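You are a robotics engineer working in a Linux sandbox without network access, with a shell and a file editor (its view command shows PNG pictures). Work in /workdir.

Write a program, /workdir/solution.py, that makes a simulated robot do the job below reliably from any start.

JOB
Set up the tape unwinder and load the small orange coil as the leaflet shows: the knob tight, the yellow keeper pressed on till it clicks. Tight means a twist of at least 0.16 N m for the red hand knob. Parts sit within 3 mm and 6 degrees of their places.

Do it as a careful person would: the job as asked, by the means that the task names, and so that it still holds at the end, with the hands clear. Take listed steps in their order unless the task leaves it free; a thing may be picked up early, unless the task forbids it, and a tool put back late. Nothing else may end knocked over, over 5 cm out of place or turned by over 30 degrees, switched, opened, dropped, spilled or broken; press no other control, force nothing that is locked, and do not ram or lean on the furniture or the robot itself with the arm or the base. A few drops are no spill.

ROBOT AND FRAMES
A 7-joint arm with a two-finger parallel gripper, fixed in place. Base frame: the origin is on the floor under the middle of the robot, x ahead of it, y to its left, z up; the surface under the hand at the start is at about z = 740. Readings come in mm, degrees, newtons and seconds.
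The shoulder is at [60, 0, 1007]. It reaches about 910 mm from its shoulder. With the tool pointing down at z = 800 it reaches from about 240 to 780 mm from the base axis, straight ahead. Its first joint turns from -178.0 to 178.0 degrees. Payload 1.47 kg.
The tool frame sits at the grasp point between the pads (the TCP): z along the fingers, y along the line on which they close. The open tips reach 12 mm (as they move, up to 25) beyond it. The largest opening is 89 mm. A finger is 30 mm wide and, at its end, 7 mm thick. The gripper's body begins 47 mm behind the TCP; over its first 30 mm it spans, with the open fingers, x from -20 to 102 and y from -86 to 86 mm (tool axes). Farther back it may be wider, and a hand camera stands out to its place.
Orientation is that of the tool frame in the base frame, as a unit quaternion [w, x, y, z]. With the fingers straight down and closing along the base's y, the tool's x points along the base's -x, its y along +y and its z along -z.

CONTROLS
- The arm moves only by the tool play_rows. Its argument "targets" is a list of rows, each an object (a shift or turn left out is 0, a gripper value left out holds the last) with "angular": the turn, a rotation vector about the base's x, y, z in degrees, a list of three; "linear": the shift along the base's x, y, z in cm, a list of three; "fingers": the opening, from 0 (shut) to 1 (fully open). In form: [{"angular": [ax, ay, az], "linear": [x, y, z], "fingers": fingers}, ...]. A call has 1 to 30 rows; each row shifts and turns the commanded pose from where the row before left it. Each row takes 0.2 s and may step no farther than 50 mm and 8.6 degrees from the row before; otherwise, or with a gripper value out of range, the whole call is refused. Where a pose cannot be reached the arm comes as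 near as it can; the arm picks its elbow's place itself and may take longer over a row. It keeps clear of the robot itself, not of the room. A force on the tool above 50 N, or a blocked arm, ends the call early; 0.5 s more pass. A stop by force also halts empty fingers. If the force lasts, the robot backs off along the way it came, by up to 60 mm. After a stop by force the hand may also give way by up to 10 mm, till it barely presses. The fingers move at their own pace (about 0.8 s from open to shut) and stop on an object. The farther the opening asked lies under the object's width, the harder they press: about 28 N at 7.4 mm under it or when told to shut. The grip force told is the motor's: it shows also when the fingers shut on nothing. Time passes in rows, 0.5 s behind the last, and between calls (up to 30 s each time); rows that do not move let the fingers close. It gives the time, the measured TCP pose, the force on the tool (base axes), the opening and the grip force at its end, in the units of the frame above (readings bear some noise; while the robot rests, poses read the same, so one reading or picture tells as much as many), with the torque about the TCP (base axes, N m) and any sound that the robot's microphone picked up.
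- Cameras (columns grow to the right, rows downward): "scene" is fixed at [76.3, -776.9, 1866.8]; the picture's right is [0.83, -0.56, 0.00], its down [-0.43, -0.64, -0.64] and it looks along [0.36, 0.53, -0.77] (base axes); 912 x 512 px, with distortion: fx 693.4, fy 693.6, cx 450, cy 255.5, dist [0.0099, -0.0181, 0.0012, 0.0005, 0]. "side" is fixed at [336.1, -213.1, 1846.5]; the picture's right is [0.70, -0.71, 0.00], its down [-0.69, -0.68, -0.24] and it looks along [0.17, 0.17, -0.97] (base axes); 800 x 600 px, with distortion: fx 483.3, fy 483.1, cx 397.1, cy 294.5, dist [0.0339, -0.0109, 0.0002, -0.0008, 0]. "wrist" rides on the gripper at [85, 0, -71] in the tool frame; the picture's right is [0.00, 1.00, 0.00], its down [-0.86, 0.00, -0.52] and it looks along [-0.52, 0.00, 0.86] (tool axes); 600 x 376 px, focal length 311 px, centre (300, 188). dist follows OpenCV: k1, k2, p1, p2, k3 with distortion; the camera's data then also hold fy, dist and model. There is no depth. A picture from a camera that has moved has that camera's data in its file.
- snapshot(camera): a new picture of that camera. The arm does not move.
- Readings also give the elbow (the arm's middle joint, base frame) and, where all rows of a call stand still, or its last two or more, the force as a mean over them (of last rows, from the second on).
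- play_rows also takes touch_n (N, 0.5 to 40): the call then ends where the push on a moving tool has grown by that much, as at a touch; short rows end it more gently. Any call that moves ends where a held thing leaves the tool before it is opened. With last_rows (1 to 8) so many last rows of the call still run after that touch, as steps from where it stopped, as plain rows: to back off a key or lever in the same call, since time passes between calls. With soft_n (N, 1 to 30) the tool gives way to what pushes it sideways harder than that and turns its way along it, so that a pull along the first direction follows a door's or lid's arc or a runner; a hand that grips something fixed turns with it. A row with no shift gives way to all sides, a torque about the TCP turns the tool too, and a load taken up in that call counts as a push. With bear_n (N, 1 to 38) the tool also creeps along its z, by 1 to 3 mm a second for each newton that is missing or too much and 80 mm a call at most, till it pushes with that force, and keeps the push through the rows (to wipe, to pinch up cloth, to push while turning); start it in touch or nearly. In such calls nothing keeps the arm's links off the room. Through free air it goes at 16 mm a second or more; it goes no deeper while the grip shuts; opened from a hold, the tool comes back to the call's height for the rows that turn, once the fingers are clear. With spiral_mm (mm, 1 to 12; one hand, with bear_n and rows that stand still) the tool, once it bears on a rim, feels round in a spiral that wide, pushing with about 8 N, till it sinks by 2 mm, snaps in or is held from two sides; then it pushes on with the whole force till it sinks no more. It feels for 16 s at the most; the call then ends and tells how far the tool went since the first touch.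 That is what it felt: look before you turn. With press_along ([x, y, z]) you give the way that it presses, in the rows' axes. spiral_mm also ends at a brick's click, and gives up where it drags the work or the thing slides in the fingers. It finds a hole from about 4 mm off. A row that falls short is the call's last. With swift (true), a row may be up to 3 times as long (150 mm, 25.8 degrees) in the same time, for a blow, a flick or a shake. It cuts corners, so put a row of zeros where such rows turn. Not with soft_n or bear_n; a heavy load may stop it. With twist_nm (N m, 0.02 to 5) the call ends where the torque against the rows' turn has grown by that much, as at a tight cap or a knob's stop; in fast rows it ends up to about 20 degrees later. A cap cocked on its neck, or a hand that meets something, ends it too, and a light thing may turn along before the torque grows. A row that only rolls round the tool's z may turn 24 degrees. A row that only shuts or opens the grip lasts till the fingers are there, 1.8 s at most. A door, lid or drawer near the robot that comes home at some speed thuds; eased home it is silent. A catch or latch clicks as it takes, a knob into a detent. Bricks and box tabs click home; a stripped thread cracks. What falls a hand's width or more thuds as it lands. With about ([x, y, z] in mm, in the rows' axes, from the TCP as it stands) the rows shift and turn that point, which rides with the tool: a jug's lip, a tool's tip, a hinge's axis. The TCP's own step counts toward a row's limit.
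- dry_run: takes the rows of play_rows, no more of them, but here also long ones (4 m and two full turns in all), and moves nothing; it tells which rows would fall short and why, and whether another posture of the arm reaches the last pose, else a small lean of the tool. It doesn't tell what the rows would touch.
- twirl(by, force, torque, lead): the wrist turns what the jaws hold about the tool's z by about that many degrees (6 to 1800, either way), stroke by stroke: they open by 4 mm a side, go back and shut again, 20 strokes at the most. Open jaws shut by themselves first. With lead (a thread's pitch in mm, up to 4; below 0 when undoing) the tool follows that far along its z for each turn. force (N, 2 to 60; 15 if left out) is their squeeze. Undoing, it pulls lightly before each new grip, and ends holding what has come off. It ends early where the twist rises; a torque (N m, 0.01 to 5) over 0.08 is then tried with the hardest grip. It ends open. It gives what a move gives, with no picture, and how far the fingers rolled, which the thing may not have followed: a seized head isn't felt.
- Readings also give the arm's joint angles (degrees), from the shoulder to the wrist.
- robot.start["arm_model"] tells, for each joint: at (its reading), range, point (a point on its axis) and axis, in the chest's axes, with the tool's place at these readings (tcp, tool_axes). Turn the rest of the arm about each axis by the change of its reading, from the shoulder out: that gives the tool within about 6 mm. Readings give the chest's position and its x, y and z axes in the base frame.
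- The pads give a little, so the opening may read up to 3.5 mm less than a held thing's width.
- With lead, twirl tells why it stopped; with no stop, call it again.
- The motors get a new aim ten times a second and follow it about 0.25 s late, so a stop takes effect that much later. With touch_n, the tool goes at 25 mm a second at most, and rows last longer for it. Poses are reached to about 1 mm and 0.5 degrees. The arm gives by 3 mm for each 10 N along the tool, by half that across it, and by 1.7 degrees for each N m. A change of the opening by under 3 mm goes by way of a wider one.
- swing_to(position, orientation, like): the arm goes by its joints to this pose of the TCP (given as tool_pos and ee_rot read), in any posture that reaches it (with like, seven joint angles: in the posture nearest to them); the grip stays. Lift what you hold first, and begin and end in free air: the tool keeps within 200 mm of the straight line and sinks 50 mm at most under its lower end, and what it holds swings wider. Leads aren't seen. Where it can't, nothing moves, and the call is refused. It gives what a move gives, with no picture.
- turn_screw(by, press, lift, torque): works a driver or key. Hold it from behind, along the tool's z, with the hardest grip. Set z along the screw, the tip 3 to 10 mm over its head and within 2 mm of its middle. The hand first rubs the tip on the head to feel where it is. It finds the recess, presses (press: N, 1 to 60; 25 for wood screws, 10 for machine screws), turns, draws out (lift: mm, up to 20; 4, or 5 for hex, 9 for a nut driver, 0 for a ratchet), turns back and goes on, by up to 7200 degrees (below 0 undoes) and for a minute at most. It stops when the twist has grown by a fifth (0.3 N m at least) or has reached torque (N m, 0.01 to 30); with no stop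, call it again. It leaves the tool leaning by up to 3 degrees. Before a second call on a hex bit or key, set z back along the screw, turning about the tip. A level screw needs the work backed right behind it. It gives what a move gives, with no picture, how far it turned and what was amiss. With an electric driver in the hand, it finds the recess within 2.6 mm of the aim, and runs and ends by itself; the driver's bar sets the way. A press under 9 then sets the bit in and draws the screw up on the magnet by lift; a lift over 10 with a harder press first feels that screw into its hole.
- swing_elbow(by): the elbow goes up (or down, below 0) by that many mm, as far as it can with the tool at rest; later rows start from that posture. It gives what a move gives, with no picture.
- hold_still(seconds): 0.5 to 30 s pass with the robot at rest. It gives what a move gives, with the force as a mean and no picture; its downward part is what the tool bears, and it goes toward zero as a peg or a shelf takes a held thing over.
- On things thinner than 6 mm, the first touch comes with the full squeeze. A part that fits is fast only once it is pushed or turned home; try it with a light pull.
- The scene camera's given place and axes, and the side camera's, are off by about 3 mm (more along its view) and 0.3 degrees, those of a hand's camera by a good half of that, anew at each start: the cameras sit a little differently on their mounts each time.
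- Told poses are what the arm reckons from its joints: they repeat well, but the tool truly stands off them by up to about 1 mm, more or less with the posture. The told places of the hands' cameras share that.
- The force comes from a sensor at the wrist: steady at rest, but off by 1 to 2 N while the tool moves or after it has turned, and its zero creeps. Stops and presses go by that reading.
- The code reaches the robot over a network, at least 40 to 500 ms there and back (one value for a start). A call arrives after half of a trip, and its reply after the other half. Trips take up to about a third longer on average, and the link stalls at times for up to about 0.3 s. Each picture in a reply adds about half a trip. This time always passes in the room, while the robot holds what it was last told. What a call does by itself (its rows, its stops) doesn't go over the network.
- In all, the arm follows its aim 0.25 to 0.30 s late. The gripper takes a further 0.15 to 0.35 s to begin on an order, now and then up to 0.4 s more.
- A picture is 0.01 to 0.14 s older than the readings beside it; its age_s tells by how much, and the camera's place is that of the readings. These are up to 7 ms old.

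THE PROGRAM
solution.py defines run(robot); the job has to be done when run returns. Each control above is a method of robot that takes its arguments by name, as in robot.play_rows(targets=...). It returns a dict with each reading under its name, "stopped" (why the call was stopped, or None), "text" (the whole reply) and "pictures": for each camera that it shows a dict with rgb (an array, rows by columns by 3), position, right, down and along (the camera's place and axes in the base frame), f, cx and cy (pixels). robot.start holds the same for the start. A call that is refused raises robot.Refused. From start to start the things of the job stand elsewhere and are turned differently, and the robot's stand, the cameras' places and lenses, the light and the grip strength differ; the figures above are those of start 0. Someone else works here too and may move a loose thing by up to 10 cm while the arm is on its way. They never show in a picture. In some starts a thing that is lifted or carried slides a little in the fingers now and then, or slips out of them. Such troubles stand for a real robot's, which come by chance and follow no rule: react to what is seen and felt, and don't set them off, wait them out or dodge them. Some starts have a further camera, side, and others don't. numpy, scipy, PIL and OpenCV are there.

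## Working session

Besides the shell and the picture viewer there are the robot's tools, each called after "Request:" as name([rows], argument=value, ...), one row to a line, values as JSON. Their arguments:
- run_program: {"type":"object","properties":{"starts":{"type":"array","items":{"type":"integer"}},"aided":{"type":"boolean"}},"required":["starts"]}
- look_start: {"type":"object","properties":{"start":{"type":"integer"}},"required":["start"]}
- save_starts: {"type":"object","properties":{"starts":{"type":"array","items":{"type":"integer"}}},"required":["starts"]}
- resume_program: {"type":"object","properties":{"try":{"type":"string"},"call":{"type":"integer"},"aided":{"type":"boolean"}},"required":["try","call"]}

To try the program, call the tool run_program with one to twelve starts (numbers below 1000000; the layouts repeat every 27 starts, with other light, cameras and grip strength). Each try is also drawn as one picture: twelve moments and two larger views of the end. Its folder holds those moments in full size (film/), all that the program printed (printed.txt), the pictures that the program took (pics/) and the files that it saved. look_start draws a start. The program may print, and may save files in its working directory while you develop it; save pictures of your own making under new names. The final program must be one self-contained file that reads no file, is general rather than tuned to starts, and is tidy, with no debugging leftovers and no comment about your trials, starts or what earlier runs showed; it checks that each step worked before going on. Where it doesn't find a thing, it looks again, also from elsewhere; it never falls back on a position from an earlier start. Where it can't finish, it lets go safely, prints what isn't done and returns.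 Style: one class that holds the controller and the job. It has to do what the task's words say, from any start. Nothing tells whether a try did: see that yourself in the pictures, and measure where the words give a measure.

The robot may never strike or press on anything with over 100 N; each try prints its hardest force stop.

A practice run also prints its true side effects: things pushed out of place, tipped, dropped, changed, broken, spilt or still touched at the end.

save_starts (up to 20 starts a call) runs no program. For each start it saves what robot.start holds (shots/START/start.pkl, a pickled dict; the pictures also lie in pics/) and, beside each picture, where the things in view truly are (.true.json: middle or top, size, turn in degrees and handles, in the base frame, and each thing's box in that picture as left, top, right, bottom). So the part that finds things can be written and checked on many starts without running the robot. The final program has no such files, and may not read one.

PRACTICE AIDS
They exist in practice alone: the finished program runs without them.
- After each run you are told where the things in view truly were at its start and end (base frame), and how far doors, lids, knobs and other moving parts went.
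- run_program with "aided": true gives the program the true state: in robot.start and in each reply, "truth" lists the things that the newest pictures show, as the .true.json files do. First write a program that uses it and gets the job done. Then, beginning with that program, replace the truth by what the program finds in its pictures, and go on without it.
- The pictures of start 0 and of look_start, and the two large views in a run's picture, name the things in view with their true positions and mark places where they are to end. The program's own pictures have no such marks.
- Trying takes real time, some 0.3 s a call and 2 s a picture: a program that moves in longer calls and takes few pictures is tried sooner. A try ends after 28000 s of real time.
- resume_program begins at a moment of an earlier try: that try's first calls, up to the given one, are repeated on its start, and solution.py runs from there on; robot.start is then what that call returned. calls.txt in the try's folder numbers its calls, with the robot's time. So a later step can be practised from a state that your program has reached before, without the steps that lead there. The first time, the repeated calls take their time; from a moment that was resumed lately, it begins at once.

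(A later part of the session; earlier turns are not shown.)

View /workdir/runs/013_start9/film.png

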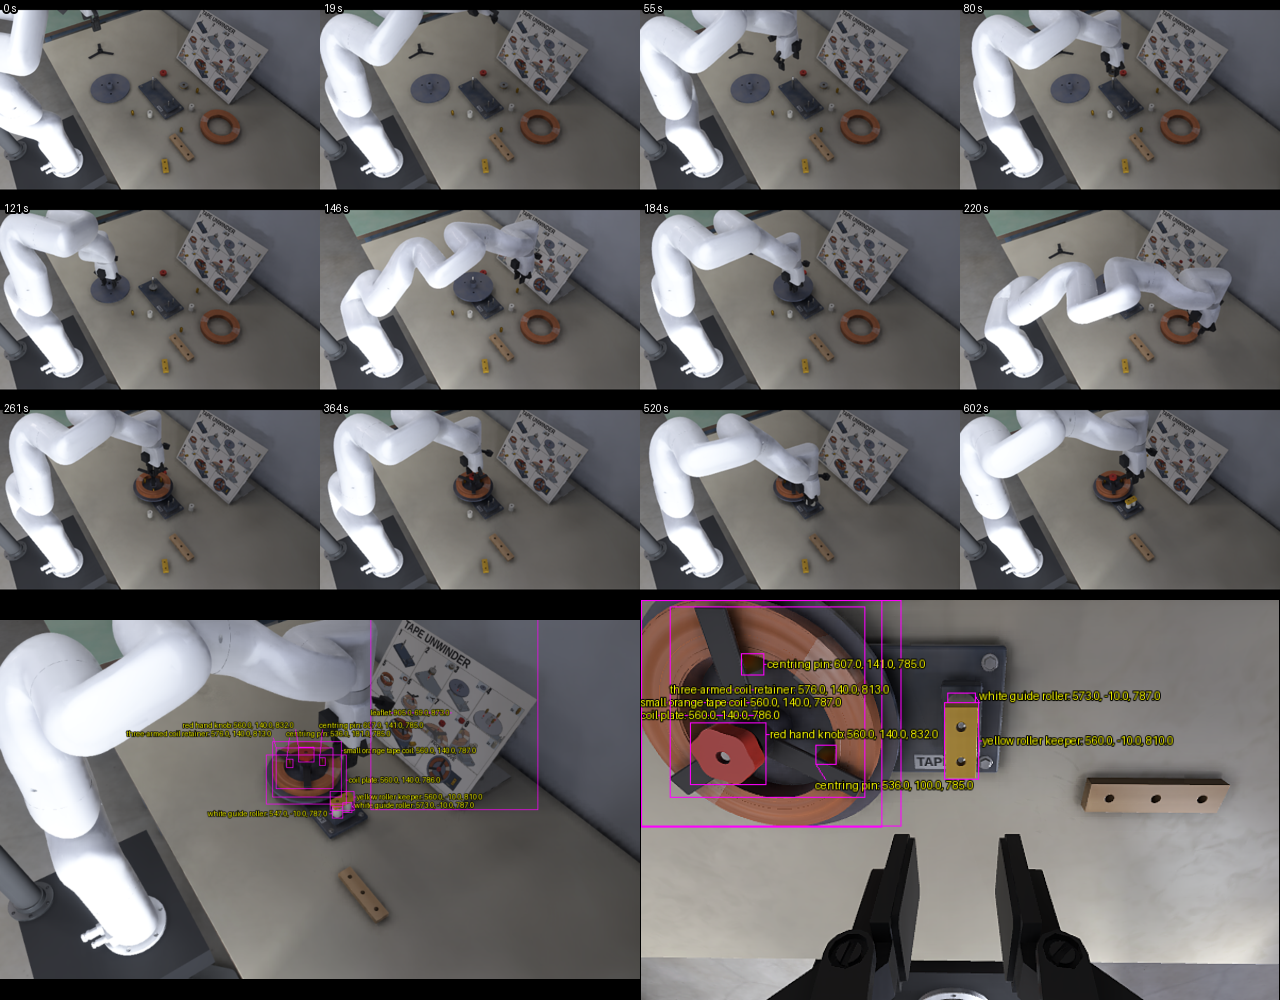

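```bash
cd /workdir; wc -l dev/src/*.py dev/hooks.py
```

```text
  147 dev/src/a_head.py
   97 dev/src/a_tail.py
  201 dev/src/b_see.py
  117 dev/src/c_find.py
  134 dev/src/d_move.py
  129 dev/src/e_plan.py
  184 dev/src/f_handle.py
  144 dev/src/g_job.py
   48 dev/hooks.py
 1201 total
```

```bash
cd /workdir; cat dev/src/a_head.py dev/src/a_tail.py
```

```text
"""Sets up the tape unwinder and loads the coil, in the order of the leaflet.

Every thing is a small 3D model. Fitted to the edges in the hand camera's pictures, the models
tell where the parts lie, how they sit in the fingers and whether they are seated; the same
models give the relief that grips and paths are planned over. Units are mm, degrees and newtons.
"""
import itertools
from types import SimpleNamespace as Record

import cv2
import numpy as np
from scipy import ndimage
from scipy.spatial import ConvexHull
from scipy.spatial.transform import Rotation

TABLE = 740.0
X, Y, Z = np.eye(3)


def turn(axis, degrees):
    """The pose that turns about an axis through the origin."""
    pose = np.eye(4)
    pose[:3, :3] = cv2.Rodrigues(np.radians(degrees) * np.asarray(axis, float))[0]
    return pose


def shift(x=0.0, y=0.0, z=0.0):
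    """The pose that only shifts."""
    pose = np.eye(4)
    pose[:3, 3] = x, y, z
    return pose


def twist(step):
    """The pose of a small step: three shifts, then a rotation vector in degrees."""
    return shift(*step[:3]) @ turn(step[3:], 1.0)


def carry(pose, points):
    """Points taken along by a pose."""
    return np.asarray(points, float) @ pose[:3, :3].T + pose[:3, 3]


def heading(vector):
    """The direction of a vector as seen from above."""
    return float(np.degrees(np.arctan2(vector[1], vector[0])))


def ring_of(radius, z, count, x=0.0, y=0.0):
    """Evenly spaced points on a level circle."""
    angle = np.arange(count) * 2 * np.pi / count
    return np.c_[x + radius * np.cos(angle), y + radius * np.sin(angle), np.full(count, z)]


def line(start, end):
    """A straight edge, as samples of place and direction."""
    start, end = np.array(start, float), np.array(end, float)
    length = np.linalg.norm(end - start)
    count = int(np.clip(length / 2.5, 2, 24))
    points = start + np.outer((np.arange(count) + 0.5) / count, end - start)
    return Record(edges=[np.c_[points, np.tile((end - start) / length, (count, 1))]])


def hoop(radius, z, x=0.0, y=0.0):
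    """A round edge, such as the rim of a hole."""
    count = int(np.clip(radius * 2.5, 14, 72))
    ahead = np.cross(Z, ring_of(1.0, 0.0, count))
    return Record(edges=[np.c_[ring_of(radius, z, count, x, y), ahead]])


def barrel(radius, low, high, x=0.0, y=0.0, top=None, rims=(0, 1)):
    """An upright cylinder, or a cone up to the radius top; rims tells which ends show an edge."""
    top = top or radius
    return Record(edges=[hoop((radius, top)[i], (low, high)[i], x, y).edges[0] for i in rims],
                  solids=[np.r_[ring_of(radius, low, 20, x, y), ring_of(top, high, 20, x, y)]],
                  barrels=[(x, y, low, high, radius, top)])


def tube(inner, outer, low, high):
    """An upright ring with a wide opening."""
    rims = [(r, z) for r in (inner, outer) for z in (low, high)]
    corners = np.stack([ring_of(r, z, 24) for r, z in rims], 1)
    return Record(edges=[hoop(r, z).edges[0] for r, z in rims],
                  solids=[np.r_[corners[i - 1], corners[i]] for i in range(24)])


def prism(outline, low, high, pose=np.eye(4)):
    """A convex outline raised from one height to another."""
    foot, top = (carry(pose, [(x, y, z) for x, y in outline]) for z in (low, high))
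    ends = [(rim[i - 1], rim[i]) for rim in (foot, top) for i in range(len(outline))]
    return Record(edges=[line(a, b).edges[0] for a, b in ends + list(zip(foot, top))],
                  solids=[np.r_[foot, top]])


def box(xs, ys, zs, pose=np.eye(4)):
    """A block between the given bounds."""
    return prism([(xs[0], ys[0]), (xs[1], ys[0]), (xs[1], ys[1]), (xs[0], ys[1])], *zs, pose)


def shape(*pieces):
    """Joins pieces into a model: edge samples, convex solids and their bounding planes."""
    edges, solids, barrels = ([item for piece in pieces for item in getattr(piece, name, [])]
                              for name in ("edges", "solids", "barrels"))
    corners = np.vstack(solids)
    middle = (corners.min(0) + corners.max(0)) / 2
    return Record(edges=np.vstack(edges), solids=solids, barrels=barrels, corners=corners,
                  planes=[np.unique(ConvexHull(s).equations.round(5), axis=0) for s in solids],
                  middle=middle, radius=np.linalg.norm(corners - middle, axis=1).max())


def cloud(model, spacing):
    """Points all over a model's surface, for testing what it would touch."""
    low, high = model.corners.min(0), model.corners.max(0)
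    ticks = [np.linspace(a, b, int((b - a) / spacing) + 2) for a, b in zip(low, high)]
    grid = np.stack(np.meshgrid(*ticks, indexing="ij"), -1)
    inside = np.any([(grid @ p[:, :3].T + p[:, 3]).max(-1) < 0.01 for p in model.planes], axis=0)
    return np.r_[grid[inside & ~ndimage.binary_erosion(inside)], model.edges[:, :3], model.corners]


HOLES = ring_of(47.0, 8.0, 3)
POSTS = np.array([(12.5, -150.0, 32.0), (-12.5, -150.0, 32.0)])
LOBES = [carry(turn(Z, 60 * i + side), 19 * X)[:2] for i in range(6) for side in (-6, 6)]
LABEL = [(-50, -143, 12), (-36, -143, 12), (-36, -107, 12), (-50, -107, 12)]

# Each model stands on z = 0; the base has its origin under the spindle.
SHAPES = {
    "base": shape(box((-54, 54), (-183.7, 58.7), (0, 12)), box((-29, 29), (-166, -134), (12, 32)),
                  barrel(6, 12, 81.5), barrel(4, 81.5, 97.5),
                  *(barrel(3, 32, 71.5, x, y) for x, y, _ in POSTS),
                  *(line(LABEL[i - 1], LABEL[i]) for i in range(4)),
                  *(hoop(6.7, 13, x, y) for x in (-42.5, 42.5) for y in (-172, 47))),
    "leaflet": shape(box((0, 300), (-210, 210), (-4, 0), turn(Y, -60))),
    "strip": shape(box((-66, 66), (-16, 16), (0, 14)), *(hoop(4.4, 14, x) for x in (-45, 0, 45))),
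    "bearing": shape(barrel(21, 0, 16), hoop(21, 11), hoop(21, 5.3), hoop(6.2, 16)),
    "plate": shape(barrel(100, 0, 8), barrel(16, 8, 36), hoop(6.2, 36),
                   *(hoop(4, z, x, y) for x, y, z in HOLES)),
    "pin": shape(barrel(3.2, 0, 7, rims=[0]), barrel(6.85, 7, 27, rims=[0]),
                 barrel(6.85, 27, 33.5, top=3.9, rims=[1])),
    "coil": shape(tube(56, 86, 0, 22)),
    "retainer": shape(barrel(15, 0, 18), hoop(6.2, 18),
                      *(box((10, 82), (-8, 8), (0, 4), turn(Z, a)) for a in (0, 120, 240))),
    "knob": shape(barrel(8, 0, 5.3), prism(LOBES, 5.3, 18), hoop(4, 18)),
    "roller": shape(barrel(12, 0, 30), hoop(3.2, 30), hoop(3.2, 0)),
    "keeper": shape(box((-26, 26), (-11, 11), (0, 14)),
                    *(hoop(3.2, z, x) for x in (-12.5, 12.5) for z in (0, 14))),
}

# The ways in which a thing can rest on the table, as turns of its model.
UPRIGHT, LYING, ON_EDGE, OVER = np.eye(4), turn(Y, 90), turn(X, 90), turn(X, 180)

# How many there are, their colour, the height at which it shows from above, the turn after which
# the model repeats (0: round) and the ways in which it may be found. Big things come first.
KINDS = {
    "base": Record(count=1, colour="blue", level=12, period=360, rests=[UPRIGHT]),
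    "plate": Record(count=1, colour="blue", level=8, period=120, rests=[UPRIGHT]),
    "coil": Record(count=1, colour="orange", level=22, period=0, rests=[UPRIGHT]),
    "retainer": Record(count=1, colour="black", level=4, period=120, rests=[UPRIGHT]),
    "strip": Record(count=1, colour="wood", level=14, period=180, rests=[UPRIGHT]),
    "keeper": Record(count=1, colour="yellow", level=14, period=180, rests=[UPRIGHT, ON_EDGE]),
    "knob": Record(count=1, colour="red", level=18, period=60, rests=[UPRIGHT]),
    "bearing": Record(count=1, colour="steel", level=16, period=0, rests=[UPRIGHT]),
    "roller": Record(count=2, colour="white", level=27, period=0, rests=[UPRIGHT, LYING]),
    "pin": Record(count=3, colour="yellow", level=14, period=0, rests=[UPRIGHT, LYING]),
}

# Colours against the table's: hue and its tolerance, least and greatest strength.
HUES = {"red": (0, 18, 0.35, 9), "orange": (33, 16, 0.3, 9), "wood": (42, 28, 0.09, 0.42),
        "yellow": (77, 20, 0.4, 9), "blue": (-105, 40, 0.09, 0.6)}

# The map of the table: cell size, the corner with the least x and y, and the cells along each.
CELL, MAP_CORNER, MAP_SIZE = 2.0, np.array([100.0, -900.0]), (550, 900)

# A finger, from its side view: y is the distance from the pad and z that beyond the tip.
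FINGER = shape(*(prism(outline, -15.3, 15.3, np.eye(4)[[2, 0, 1, 3]]) for outline in (
    [(0, 0), (7, 0), (7, -17), (0, -17)], [(0, -17), (12.5, -17), (13, -38), (0, -38)],
    [(0, -38), (15, -38), (34, -59), (38, -85), (0, -59)])))
FINGER_POINTS = cloud(FINGER, 4.5)

# The rest of the hand in the tool frame: palm, body, wrist, camera and its bracket.
HAND_POINTS = np.vstack([cloud(shape(piece), spacing) for piece, spacing in (
    (box((-20, 20), (-45, 45), (-80, -45)), 6), (barrel(40, -150, -77), 14),
    (barrel(46, -290, -150), 18), (box((60, 104), (-24, 24), (-110, -58)), 9),
    (box((20, 60), (-24, 24), (-110, -74)), 12))])


def grip(width, floor, low, high, x=0.0, angles=range(0, 180, 15), cost=0.0):
    """Ways to pinch an upright part: the pads, width apart, meet it at x between two heights.

    The fingertips stay floor above the part's foot. Angles give the line of closing.
    """
    return [Record(width=width, floor=floor, ends=np.array([(x, 0, low), (x, 0, high)]),
                   across=turn(Z, angle)[:3, 0], cost=cost) for angle in angles]


def around(grips, angles):
    """The same ways to pinch, repeated around a part's axis."""
    return [Record(**{**vars(g), "ends": carry(turn(Z, a), g.ends),
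                      "across": carry(turn(Z, a), g.across)}) for g in grips for a in angles]


GRIPS = {
    "bearing": grip(42, 7, 0, 16),
    "plate": grip(32, 14, 8, 36),
    "pin": grip(14, 12.5, 7, 27) + grip(14, 4, 7, 27, cost=60),
    "coil": around(grip(30, 3, 0, 22, x=71, angles=[0]), range(0, 360, 15)),
    "retainer": grip(30, 6, 4, 18) + around(grip(16, 0.8, 0, 4, 60, [90], 80), (0, 120, 240)),
    "knob": grip(37, 5, 5, 18, angles=range(0, 180, 30)),
    "roller": grip(24, 10, 0, 30),
    "keeper": grip(22, 3, 0, 14, angles=[90]) + grip(52, 3, 0, 14, angles=[0], cost=25)
              + grip(54, 3, 0, 14, angles=[-14, 14], cost=70),
}
LYING_GRIPS = {
    "pin": grip(14, 1.2, 7, 27, angles=[90]),
    "roller": grip(24, 3, 0, 30, angles=[90]),
}
TILTS = (0, 10, -10, 20, -20, 30, -30, 38, 45, 51, 56)

# Room around the hand, and what it costs to make do with less than that.
MARGINS = ((7.0, 15), (4.0, 40), (2.2, 80), (1.0, np.inf))

# The steps of the leaflet: what each part goes on and where, how far above its seat it starts to
# enter, and how far short of it the part is let go, so that the palm stays off the spindle.
STEPS = {
    "bearing": Record(on="base", places=[(0, 0, 12)], entry=86, short=16),
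    "plate": Record(on="base", places=[(0, 0, 28)], entry=70, short=0),
    "pin": Record(on="plate", places=HOLES - (0, 0, 7.5), entry=8, short=0),
    "coil": Record(on="plate", places=[(0, 0, 8)], entry=27, short=0),
    "retainer": Record(on="plate", places=[(0, 0, 36)], entry=34, short=0),
    "knob": Record(on="base", places=[(0, 0, 90)], entry=8, short=0),
    "roller": Record(on="base", places=POSTS, entry=40, short=0),
    "keeper": Record(on="base", places=[(0, -150, 63)], entry=9, short=0),
}
BANDS = -53.0  # the direction of the coil's pale bands in the leaflet
TIGHT = 0.24  # N m
HOVER = 75.0  # how far over a grip the hand stops to look
RELEASE = 8.0  # how much the fingers open to let go
SURE = 0.35  # the least score of a fit that is believed
SURVEY = [carry(turn(Z, bearing), (radius, 0, TABLE)) for radius, bearing in (
    (450, 0), (450, 45), (740, 50), (740, 17), (740, -17), (740, -50), (450, -45))]

JOINT_LIMITS = np.array([(-170, -110, -170, 33, -110, -75, -140), (170, 110, 170, 170, 110, 150, 140)])
DOWN = turn(X, 180)
MOUNT_SPREAD = np.array([2.0, 2.0, 3.0, 0.3, 0.3, 0.3])
```

```bash
cd /workdir; cat dev/src/b_see.py dev/src/c_find.py
```

```text
class Unwinder:
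    """The controller of the arm and the job itself."""

    def __init__(self, robot):
        self.robot = robot
        self.reading = robot.start
        self.seat = np.linalg.inv(self.tool) @ self.camera_pose(robot.start["pictures"]["wrist"])
        self.first_pose = self.tool
        self.mount = np.zeros(6)
        self.held = None
        self.sounds = []
        self.things = [Record(kind=kind, state="lost", pose=None)
                       for kind, about in KINDS.items() for _ in range(about.count)]
        self.base = self.part("base")
        self.shoulder = self.forward(np.array(robot.start["joint angles"]))[1][1]
        self.table = np.zeros(MAP_SIZE[::-1], np.uint8)
        self.views = []
        self.table_tint = np.zeros(2)

    # ---------------------------------------------------------------- pictures

    @property
    def tool(self):
        """The pose of the tool at the last reading."""
        pose = shift(*self.reading["tool_pos"])
        pose[:3, :3] = Rotation.from_quat(np.roll(self.reading["ee_rot"], -1)).as_matrix()
        return pose

    @staticmethod
    def camera_pose(picture):
        """The pose of a picture's camera, as told."""
        pose = shift(*picture["position"])
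        pose[:3, :3] = np.c_[picture["right"], picture["down"], picture["along"]]
        return pose

    def digest(self, picture):
        """Prepares a picture of the hand camera for fitting: gradients, colours and poses."""
        rgb = cv2.GaussianBlur(np.asarray(picture["rgb"], np.float32), (0, 0), 0.7)
        grey = rgb.mean(2)
        tones = np.dstack([grey, rgb[..., 0] - rgb[..., 1], rgb[..., 1] - rgb[..., 2]])
        level = cv2.GaussianBlur(grey, (0, 0), 6)[..., None] + 25
        slopes = [cv2.Sobel(tones, -1, dx, 1 - dx) / (8 * level) for dx in (1, 0)]
        logs = np.log(rgb + 4)
        tool = self.camera_pose(picture) @ np.linalg.inv(self.seat)
        tool[:3, 3] = self.reading["tool_pos"]
        return Record(slopes=slopes, noise=float(np.median(np.linalg.norm(slopes[0], axis=2))),
                      colour=np.dstack([-np.diff(logs), logs.mean(2)]),
                      tool=tool, camera=tool @ self.seat @ twist(self.mount),
                      f=picture["f"], centre=np.array([picture["cx"], picture["cy"]]) - 0.5,
                      size=np.array(grey.shape[::-1]),
                      fingers=self.fingers(tool, self.reading["width"]))

    @staticmethod
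    def tip(opening):
        """How far the fingertips, which swing on links, stand beyond the grasp point."""
        return np.sqrt(55.0 ** 2 - (opening / 2 - 9.0) ** 2) - 30.0

    def fingers(self, tool, opening):
        """The poses of the two fingers."""
        return [tool @ turn(Z, side) @ shift(0, opening / 2, self.tip(opening)) for side in (0, 180)]

    @staticmethod
    def project(view, points):
        """The pixels of points, and the points in the camera's frame."""
        local = (points - view.camera[:3, 3]) @ view.camera[:3, :3]
        return local[:, :2] / np.maximum(local[:, 2:], 1.0) * view.f + view.centre, local

    @staticmethod
    def hidden(model, pose, points, eye, slack):
        """Which points a model, shrunk by slack, hides from an eye."""
        back = np.linalg.inv(pose)
        points, eye = carry(back, points), carry(back, eye)
        result = np.zeros(len(points), bool)
        sight = eye - points
        along = np.clip(((model.middle - points) * sight).sum(1) / (sight ** 2).sum(1), 0, 1)
        miss = np.linalg.norm(points + along[:, None] * sight - model.middle, axis=1)
        near = np.flatnonzero(miss < model.radius - min(slack, 0))
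        for planes in model.planes if len(near) else ():
            rate = sight[near] @ planes[:, :3].T + 1e-9
            cross = -(points[near] @ planes[:, :3].T + planes[:, 3] + slack) / rate
            result[near] |= np.where(rate < 0, cross, 0).max(1) < np.where(rate > 0, cross, 1).min(1)
        return result

    def in_sight(self, view, points, others):
        """Which points lie in the picture, clear of the fingers and of other things."""
        pixels, local = self.project(view, points)
        eye = view.camera[:3, 3]
        seen = (local[:, 2] > 30) & ((pixels > 3) & (pixels < view.size - 4)).all(1)
        for finger in view.fingers:
            seen[seen] = ~self.hidden(FINGER, finger, points[seen], eye, -0.5)
        for other in others:
            seen[seen] = ~self.hidden(SHAPES[other.kind], other.pose, points[seen], eye, 0.4)
        return seen

    def outline(self, kind, pose, view, others):
        """The edge samples of a thing that a view should show: places and directions."""
        model = SHAPES[kind]
        eye = carry(np.linalg.inv(pose), view.camera[:3, 3])
        edges = [model.edges]
        for x, y, low, high, radius, top in model.barrels:
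            away = eye[:2] - (x, y)
            cosine = (radius + (top - radius) * (eye[2] - low) / (high - low)) / np.hypot(*away)
            for side in (-1, 1) if abs(cosine) < 0.95 else ():
                angle = np.arctan2(away[1], away[0]) + side * np.arccos(cosine)
                out = np.array([np.cos(angle), np.sin(angle), 0])
                edges += line((x, y, low) + radius * out, (x, y, high) + top * out).edges
        edges = np.vstack(edges)
        edges = edges[~self.hidden(model, np.eye(4), edges[:, :3], eye, 0.05)]
        points, ahead = carry(pose, edges[:, :3]), edges[:, 3:] @ pose[:3, :3].T
        seen = self.in_sight(view, points, others)
        return points[seen], ahead[seen], seen.mean()

    def sample_edges(self, view, points, ahead, reach):
        """Looks across each edge sample, up to reach pixels away, for edges that run with it.

        Gives how clear an edge there is at each offset, its exact offset, and how many pixels
        the sample moves across its edge when the point moves by a mm along each axis.
        """
        pixels, local = self.project(view, points)
        run = self.project(view, points + 0.1 * ahead)[0] - pixels
        across = run[:, ::-1] * (1, -1) / (np.linalg.norm(run, axis=1, keepdims=True) + 1e-9)
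        offsets = np.arange(-reach - 1, reach + 2)
        spots = (pixels[:, None] + offsets[:, None] * across[:, None]).astype(np.float32)
        du, dv = (cv2.remap(slope, spots, None, cv2.INTER_CUBIC) for slope in view.slopes)
        nu, nv = across[:, 0, None, None], across[:, 1, None, None]
        step = np.linalg.norm(du * nu + dv * nv, axis=2)
        skew = np.linalg.norm(du * nv - dv * nu, axis=2)[:, 1:-1]
        before, here, after = step[:, :-2], step[:, 1:-1], step[:, 2:]
        peak = (here > before) & (here >= after)
        clear = peak * here ** 2 / (here ** 2 + 4 * skew ** 2 + (3 * view.noise + 0.004) ** 2)
        exact = offsets[1:-1] + peak * (after - before) / (2 * (2 * here - before - after) + 1e-9)
        lever = np.c_[across, -(across * local[:, :2]).sum(1) / local[:, 2]]
        return clear, exact, view.f / local[:, 2:] * lever @ view.camera[:3, :3].T

    def fit(self, kind, pose, views, spread, others=(), axes=np.eye(4), calibrate=False):
        """Fits a model to the edges in some views.

        spread tells how far off the pose may be: three shifts and three turns, along and about
        the given axes. Gives the pose, its score (0 to 1) and the largest share of it in sight.
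        With calibrate, the camera's seat on its mount is fitted too.
        """
        spread = np.array(spread, float)
        loose = np.r_[spread, MOUNT_SPREAD * calibrate] + 1e-4
        moved = np.r_[np.zeros(6), self.mount * calibrate]
        for stage in range(3):
            pivot = axes.copy()
            pivot[:3, 3] = carry(pose, SHAPES[kind].middle)
            found, shown = [], 0.0
            for view in views:
                points, ahead, share = self.outline(kind, pose, view, others)
                if len(points) >= 8:
                    shown = max(shown, share)
                    found.append((view, points, ahead))
            if not found:
                return Record(pose=pose, score=0.0, shown=0.0)
            scale = max(v.f / np.linalg.norm(v.camera[:3, 3] - pivot[:3, 3]) for v, _, _ in found)
            swing = np.radians(spread[3:].max()) * SHAPES[kind].radius
            reach = 4 if stage else int(min(scale * (np.linalg.norm(spread[:3]) + swing), 45)) + 4
            rows = []
            for view, points, ahead in found:
                clear, exact, lever = self.sample_edges(view, points, ahead, reach)
                rates = [np.c_[lever @ about[:3, :3], np.radians(
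                    np.cross(points - about[:3, 3], lever) @ about[:3, :3])]
                    for about in (pivot, view.camera)]
                rows.append((clear, exact, np.c_[rates[0], -rates[1]]))
            clear, exact, rates = (np.vstack(column) for column in zip(*rows))
            step = np.zeros(12) if stage else self.best_step(clear, rates, spread)
            for blur in (1.0, 0.8, 0.7) if stage else (2.0, 1.5, 1.2, 1.0):
                match = clear * np.exp(-0.5 * ((exact - (rates @ step)[:, None]) / blur) ** 2)
                weight = match.sum(1) / (match.sum(1) + 0.2)
                aim = (match * exact).sum(1) / (match.sum(1) + 1e-9)
                weighed = rates.T * weight * 0.3
                step = np.linalg.solve(weighed @ rates + np.diag(loose ** -2),
                                       weighed @ aim - moved / loose ** 2)
            moved += step
            pose = pivot @ twist(step[:6]) @ np.linalg.inv(pivot) @ pose
            if calibrate:
                self.mount = moved[6:].copy()
                for view in self.views + list(views):
                    view.camera = view.tool @ self.seat @ twist(self.mount)
        match = clear * np.exp(-0.5 * (exact - (rates @ step)[:, None]) ** 2)
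        return Record(pose=pose, score=float(match.max(1).mean()), shown=shown)

    @staticmethod
    def best_step(clear, rates, spread):
        """Tries a grid of steps in the three loosest ways; gives the one that meets most edges."""
        thin = slice(None, None, len(clear) // 250 + 1)
        clear, rates = clear[thin], rates[thin]
        sweep = spread * np.sqrt((rates[:, :6] ** 2).mean(0))
        ways = np.argsort(-sweep)[:3]
        grid = np.array(list(itertools.product(*(
            np.linspace(-1, 1, 2 * int(min(sweep[way] + 0.5, 12)) + 1) * (sweep[way] >= 0.5)
            for way in ways))))
        smooth = ndimage.gaussian_filter1d(clear, max(0.8, sweep.max() / 14), axis=1)
        smooth[:, [0, -1]] = 0
        offset = np.rint(grid * spread[ways] @ rates[:, ways].T).astype(int) + clear.shape[1] // 2
        votes = smooth[np.arange(len(clear)), np.clip(offset, 0, clear.shape[1] - 1)].sum(1)
        step = np.zeros(12)
        step[ways] = grid[np.argmax(votes * (1 - 0.03 * (grid ** 2).sum(1)))] * spread[ways]
        return step

    # ---------------------------------------------------------------- finding things

    @staticmethod
    def cells(points):
        """The map's column and row at points."""
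        return np.rint((np.asarray(points)[..., :2] - MAP_CORNER) / CELL).astype(np.int32)

    def learn_table(self, views):
        """Takes the commonest tint of the pictures as the table's."""
        tints = np.vstack([view.colour[::4, ::4, :2].reshape(-1, 2) for view in views])
        self.table_tint = np.median(tints, axis=0)
        for _ in range(5):
            near = np.linalg.norm(tints - self.table_tint, axis=1) < 0.04
            self.table_tint = tints[near].mean(0)

    def likeness(self, view, colour):
        """How much each pixel looks like a colour."""
        red, yellow = np.moveaxis(view.colour[..., :2] - self.table_tint, 2, 0)
        strength = np.hypot(red, yellow)
        light = view.colour[..., 2] - np.median(view.colour[..., 2][strength < 0.05])
        if colour == "table":
            return (strength < 0.05) & (light > -0.8)
        if colour == "black":
            return np.clip((-0.7 - light) / 0.3, 0, 1) * (strength < 0.35)
        if colour == "white":
            return np.clip(2 * light - 6 * yellow, -0.3, 1.5) * (strength < 0.15)
        if colour == "steel":
            return np.clip(-10 * yellow + np.maximum(light, 0), -0.3, 1) * (strength < 0.25)
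        hue, tolerance, least, most = HUES[colour]
        off = np.abs((np.degrees(np.arctan2(yellow, red)) - hue + 180) % 360 - 180)
        return (off < tolerance) & (strength > least) & (strength < most)

    def from_above(self, views, colour, level, others):
        """A map of where the views show a colour, at a level above the table."""
        total, count = (np.zeros(MAP_SIZE[::-1], np.float32) for _ in range(2))
        plane = np.array([[CELL, 0, MAP_CORNER[0]], [0, CELL, MAP_CORNER[1]],
                          [0, 0, TABLE + level], [0, 0, 1]])
        for view in views:
            free = np.ones(view.size[::-1], np.float32)
            covers = [(FINGER, f) for f in view.fingers] + [(SHAPES[o.kind], o.pose) for o in others]
            for model, pose in covers:
                for solid in model.solids:
                    pixels = np.clip(self.project(view, carry(pose, solid))[0], -2e4, 2e4)
                    cv2.fillConvexPoly(free, cv2.convexHull(pixels.astype(np.int32)), 0.0)
            free = cv2.erode(free, np.ones((5, 5)))
            lens = np.array([[view.f, 0, view.centre[0]], [0, view.f, view.centre[1]], [0, 0, 1]])
            to_pixels = lens @ np.linalg.inv(view.camera)[:3] @ plane
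            for layer, image in ((total, free * self.likeness(view, colour)), (count, free)):
                layer += cv2.warpPerspective(image.astype(np.float32), to_pixels, MAP_SIZE,
                                             flags=cv2.INTER_LINEAR | cv2.WARP_INVERSE_MAP)
        return total / np.maximum(count, 0.5)

    @staticmethod
    def resting(kind, rest):
        """The pose of a thing that rests on the table, over the origin."""
        pose = rest @ shift(0, 0, -SHAPES[kind].middle[2])
        if kind == "base":
            pose = pose @ shift(*-SHAPES[kind].middle[:2])
        return shift(z=TABLE - carry(pose, SHAPES[kind].corners)[:, 2].min()) @ pose

    def guesses(self, kind, rest, shown, count):
        """The poses at which a thing's footprint best matches a map of its colour."""
        model, period = SHAPES[kind], KINDS[kind].period
        if rest is not UPRIGHT or kind == "base":
            period = 180
        elif kind in ("plate", "knob"):
            period = 0
        half = int(model.radius / CELL) + (16 if kind == "retainer" else 6)
        poses = [turn(Z, yaw) @ self.resting(kind, rest) for yaw in range(0, period or 1, 10)]
        matches = []
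        for pose in poses:
            inside = np.zeros((2 * half + 1,) * 2, np.float32)
            for solid in model.solids:
                spots = np.rint(carry(pose, solid)[:, :2] / CELL).astype(np.int32) + half
                cv2.fillConvexPoly(inside, cv2.convexHull(spots), 1.0)
            around = cv2.dilate(inside, np.ones((11, 11))) - cv2.dilate(inside, np.ones((3, 3)))
            matches.append(cv2.filter2D(shown, -1, inside / inside.sum() - around / around.sum()))
        best, result = np.max(matches, axis=0), []
        for _ in range(count):
            _, value, _, (column, row) = cv2.minMaxLoc(best)
            if value < 0.17:
                break
            pose = poses[int(np.argmax([match[row, column] for match in matches]))]
            result.append((value, shift(*MAP_CORNER + CELL * np.array([column, row])) @ pose))
            cv2.circle(best, (column, row), int(0.8 * model.radius / CELL), 0.0, -1)
        return result

    def settle(self, kind, pose, views, slack, others, spins=(0,)):
        """Fits a thing that rests on a level surface, trying some turns about its middle."""
        round_ = KINDS[kind].period == 0 and abs(pose[2, 2]) > 0.9
        swing = 0 if round_ else min(20, np.degrees(slack / SHAPES[kind].radius) + 4)
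        centre = shift(*carry(pose, SHAPES[kind].middle))
        fits = [self.fit(kind, centre @ turn(Z, spin) @ np.linalg.inv(centre) @ pose, views,
                         (slack, slack, 0, 0, 0, swing), others) for spin in spins]
        return max(fits, key=lambda fit: fit.score)

    def detect(self, kind, views, others):
        """All the places where the views show a thing of a kind, the surest first."""
        about, found = KINDS[kind], []
        shown = self.from_above(views, about.colour, about.level, others)
        for rest in about.rests:
            spins = {"base": (0, 180), "plate": range(0, 120, 10), "knob": (0, 20, 40),
                     "pin": (0, 180) if rest is LYING else (0,)}.get(kind, (0,))
            for value, pose in self.guesses(kind, rest, shown, about.count + 3):
                fit = self.settle(kind, pose, views, 7, others, spins)
                fit.rank = fit.score + 0.3 * value + 0.1 * (kind == "pin" and rest is LYING)
                if fit.rank > 0.55:
                    found.append(fit)
        found.sort(key=lambda fit: -fit.rank)
        kept = []
        for fit in found:
            centre = carry(fit.pose, SHAPES[kind].middle)
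            if all(np.linalg.norm((centre - carry(k.pose, SHAPES[kind].middle))[:2])
                   > 0.85 * SHAPES[kind].radius for k in kept):
                kept.append(fit)
        return kept
```

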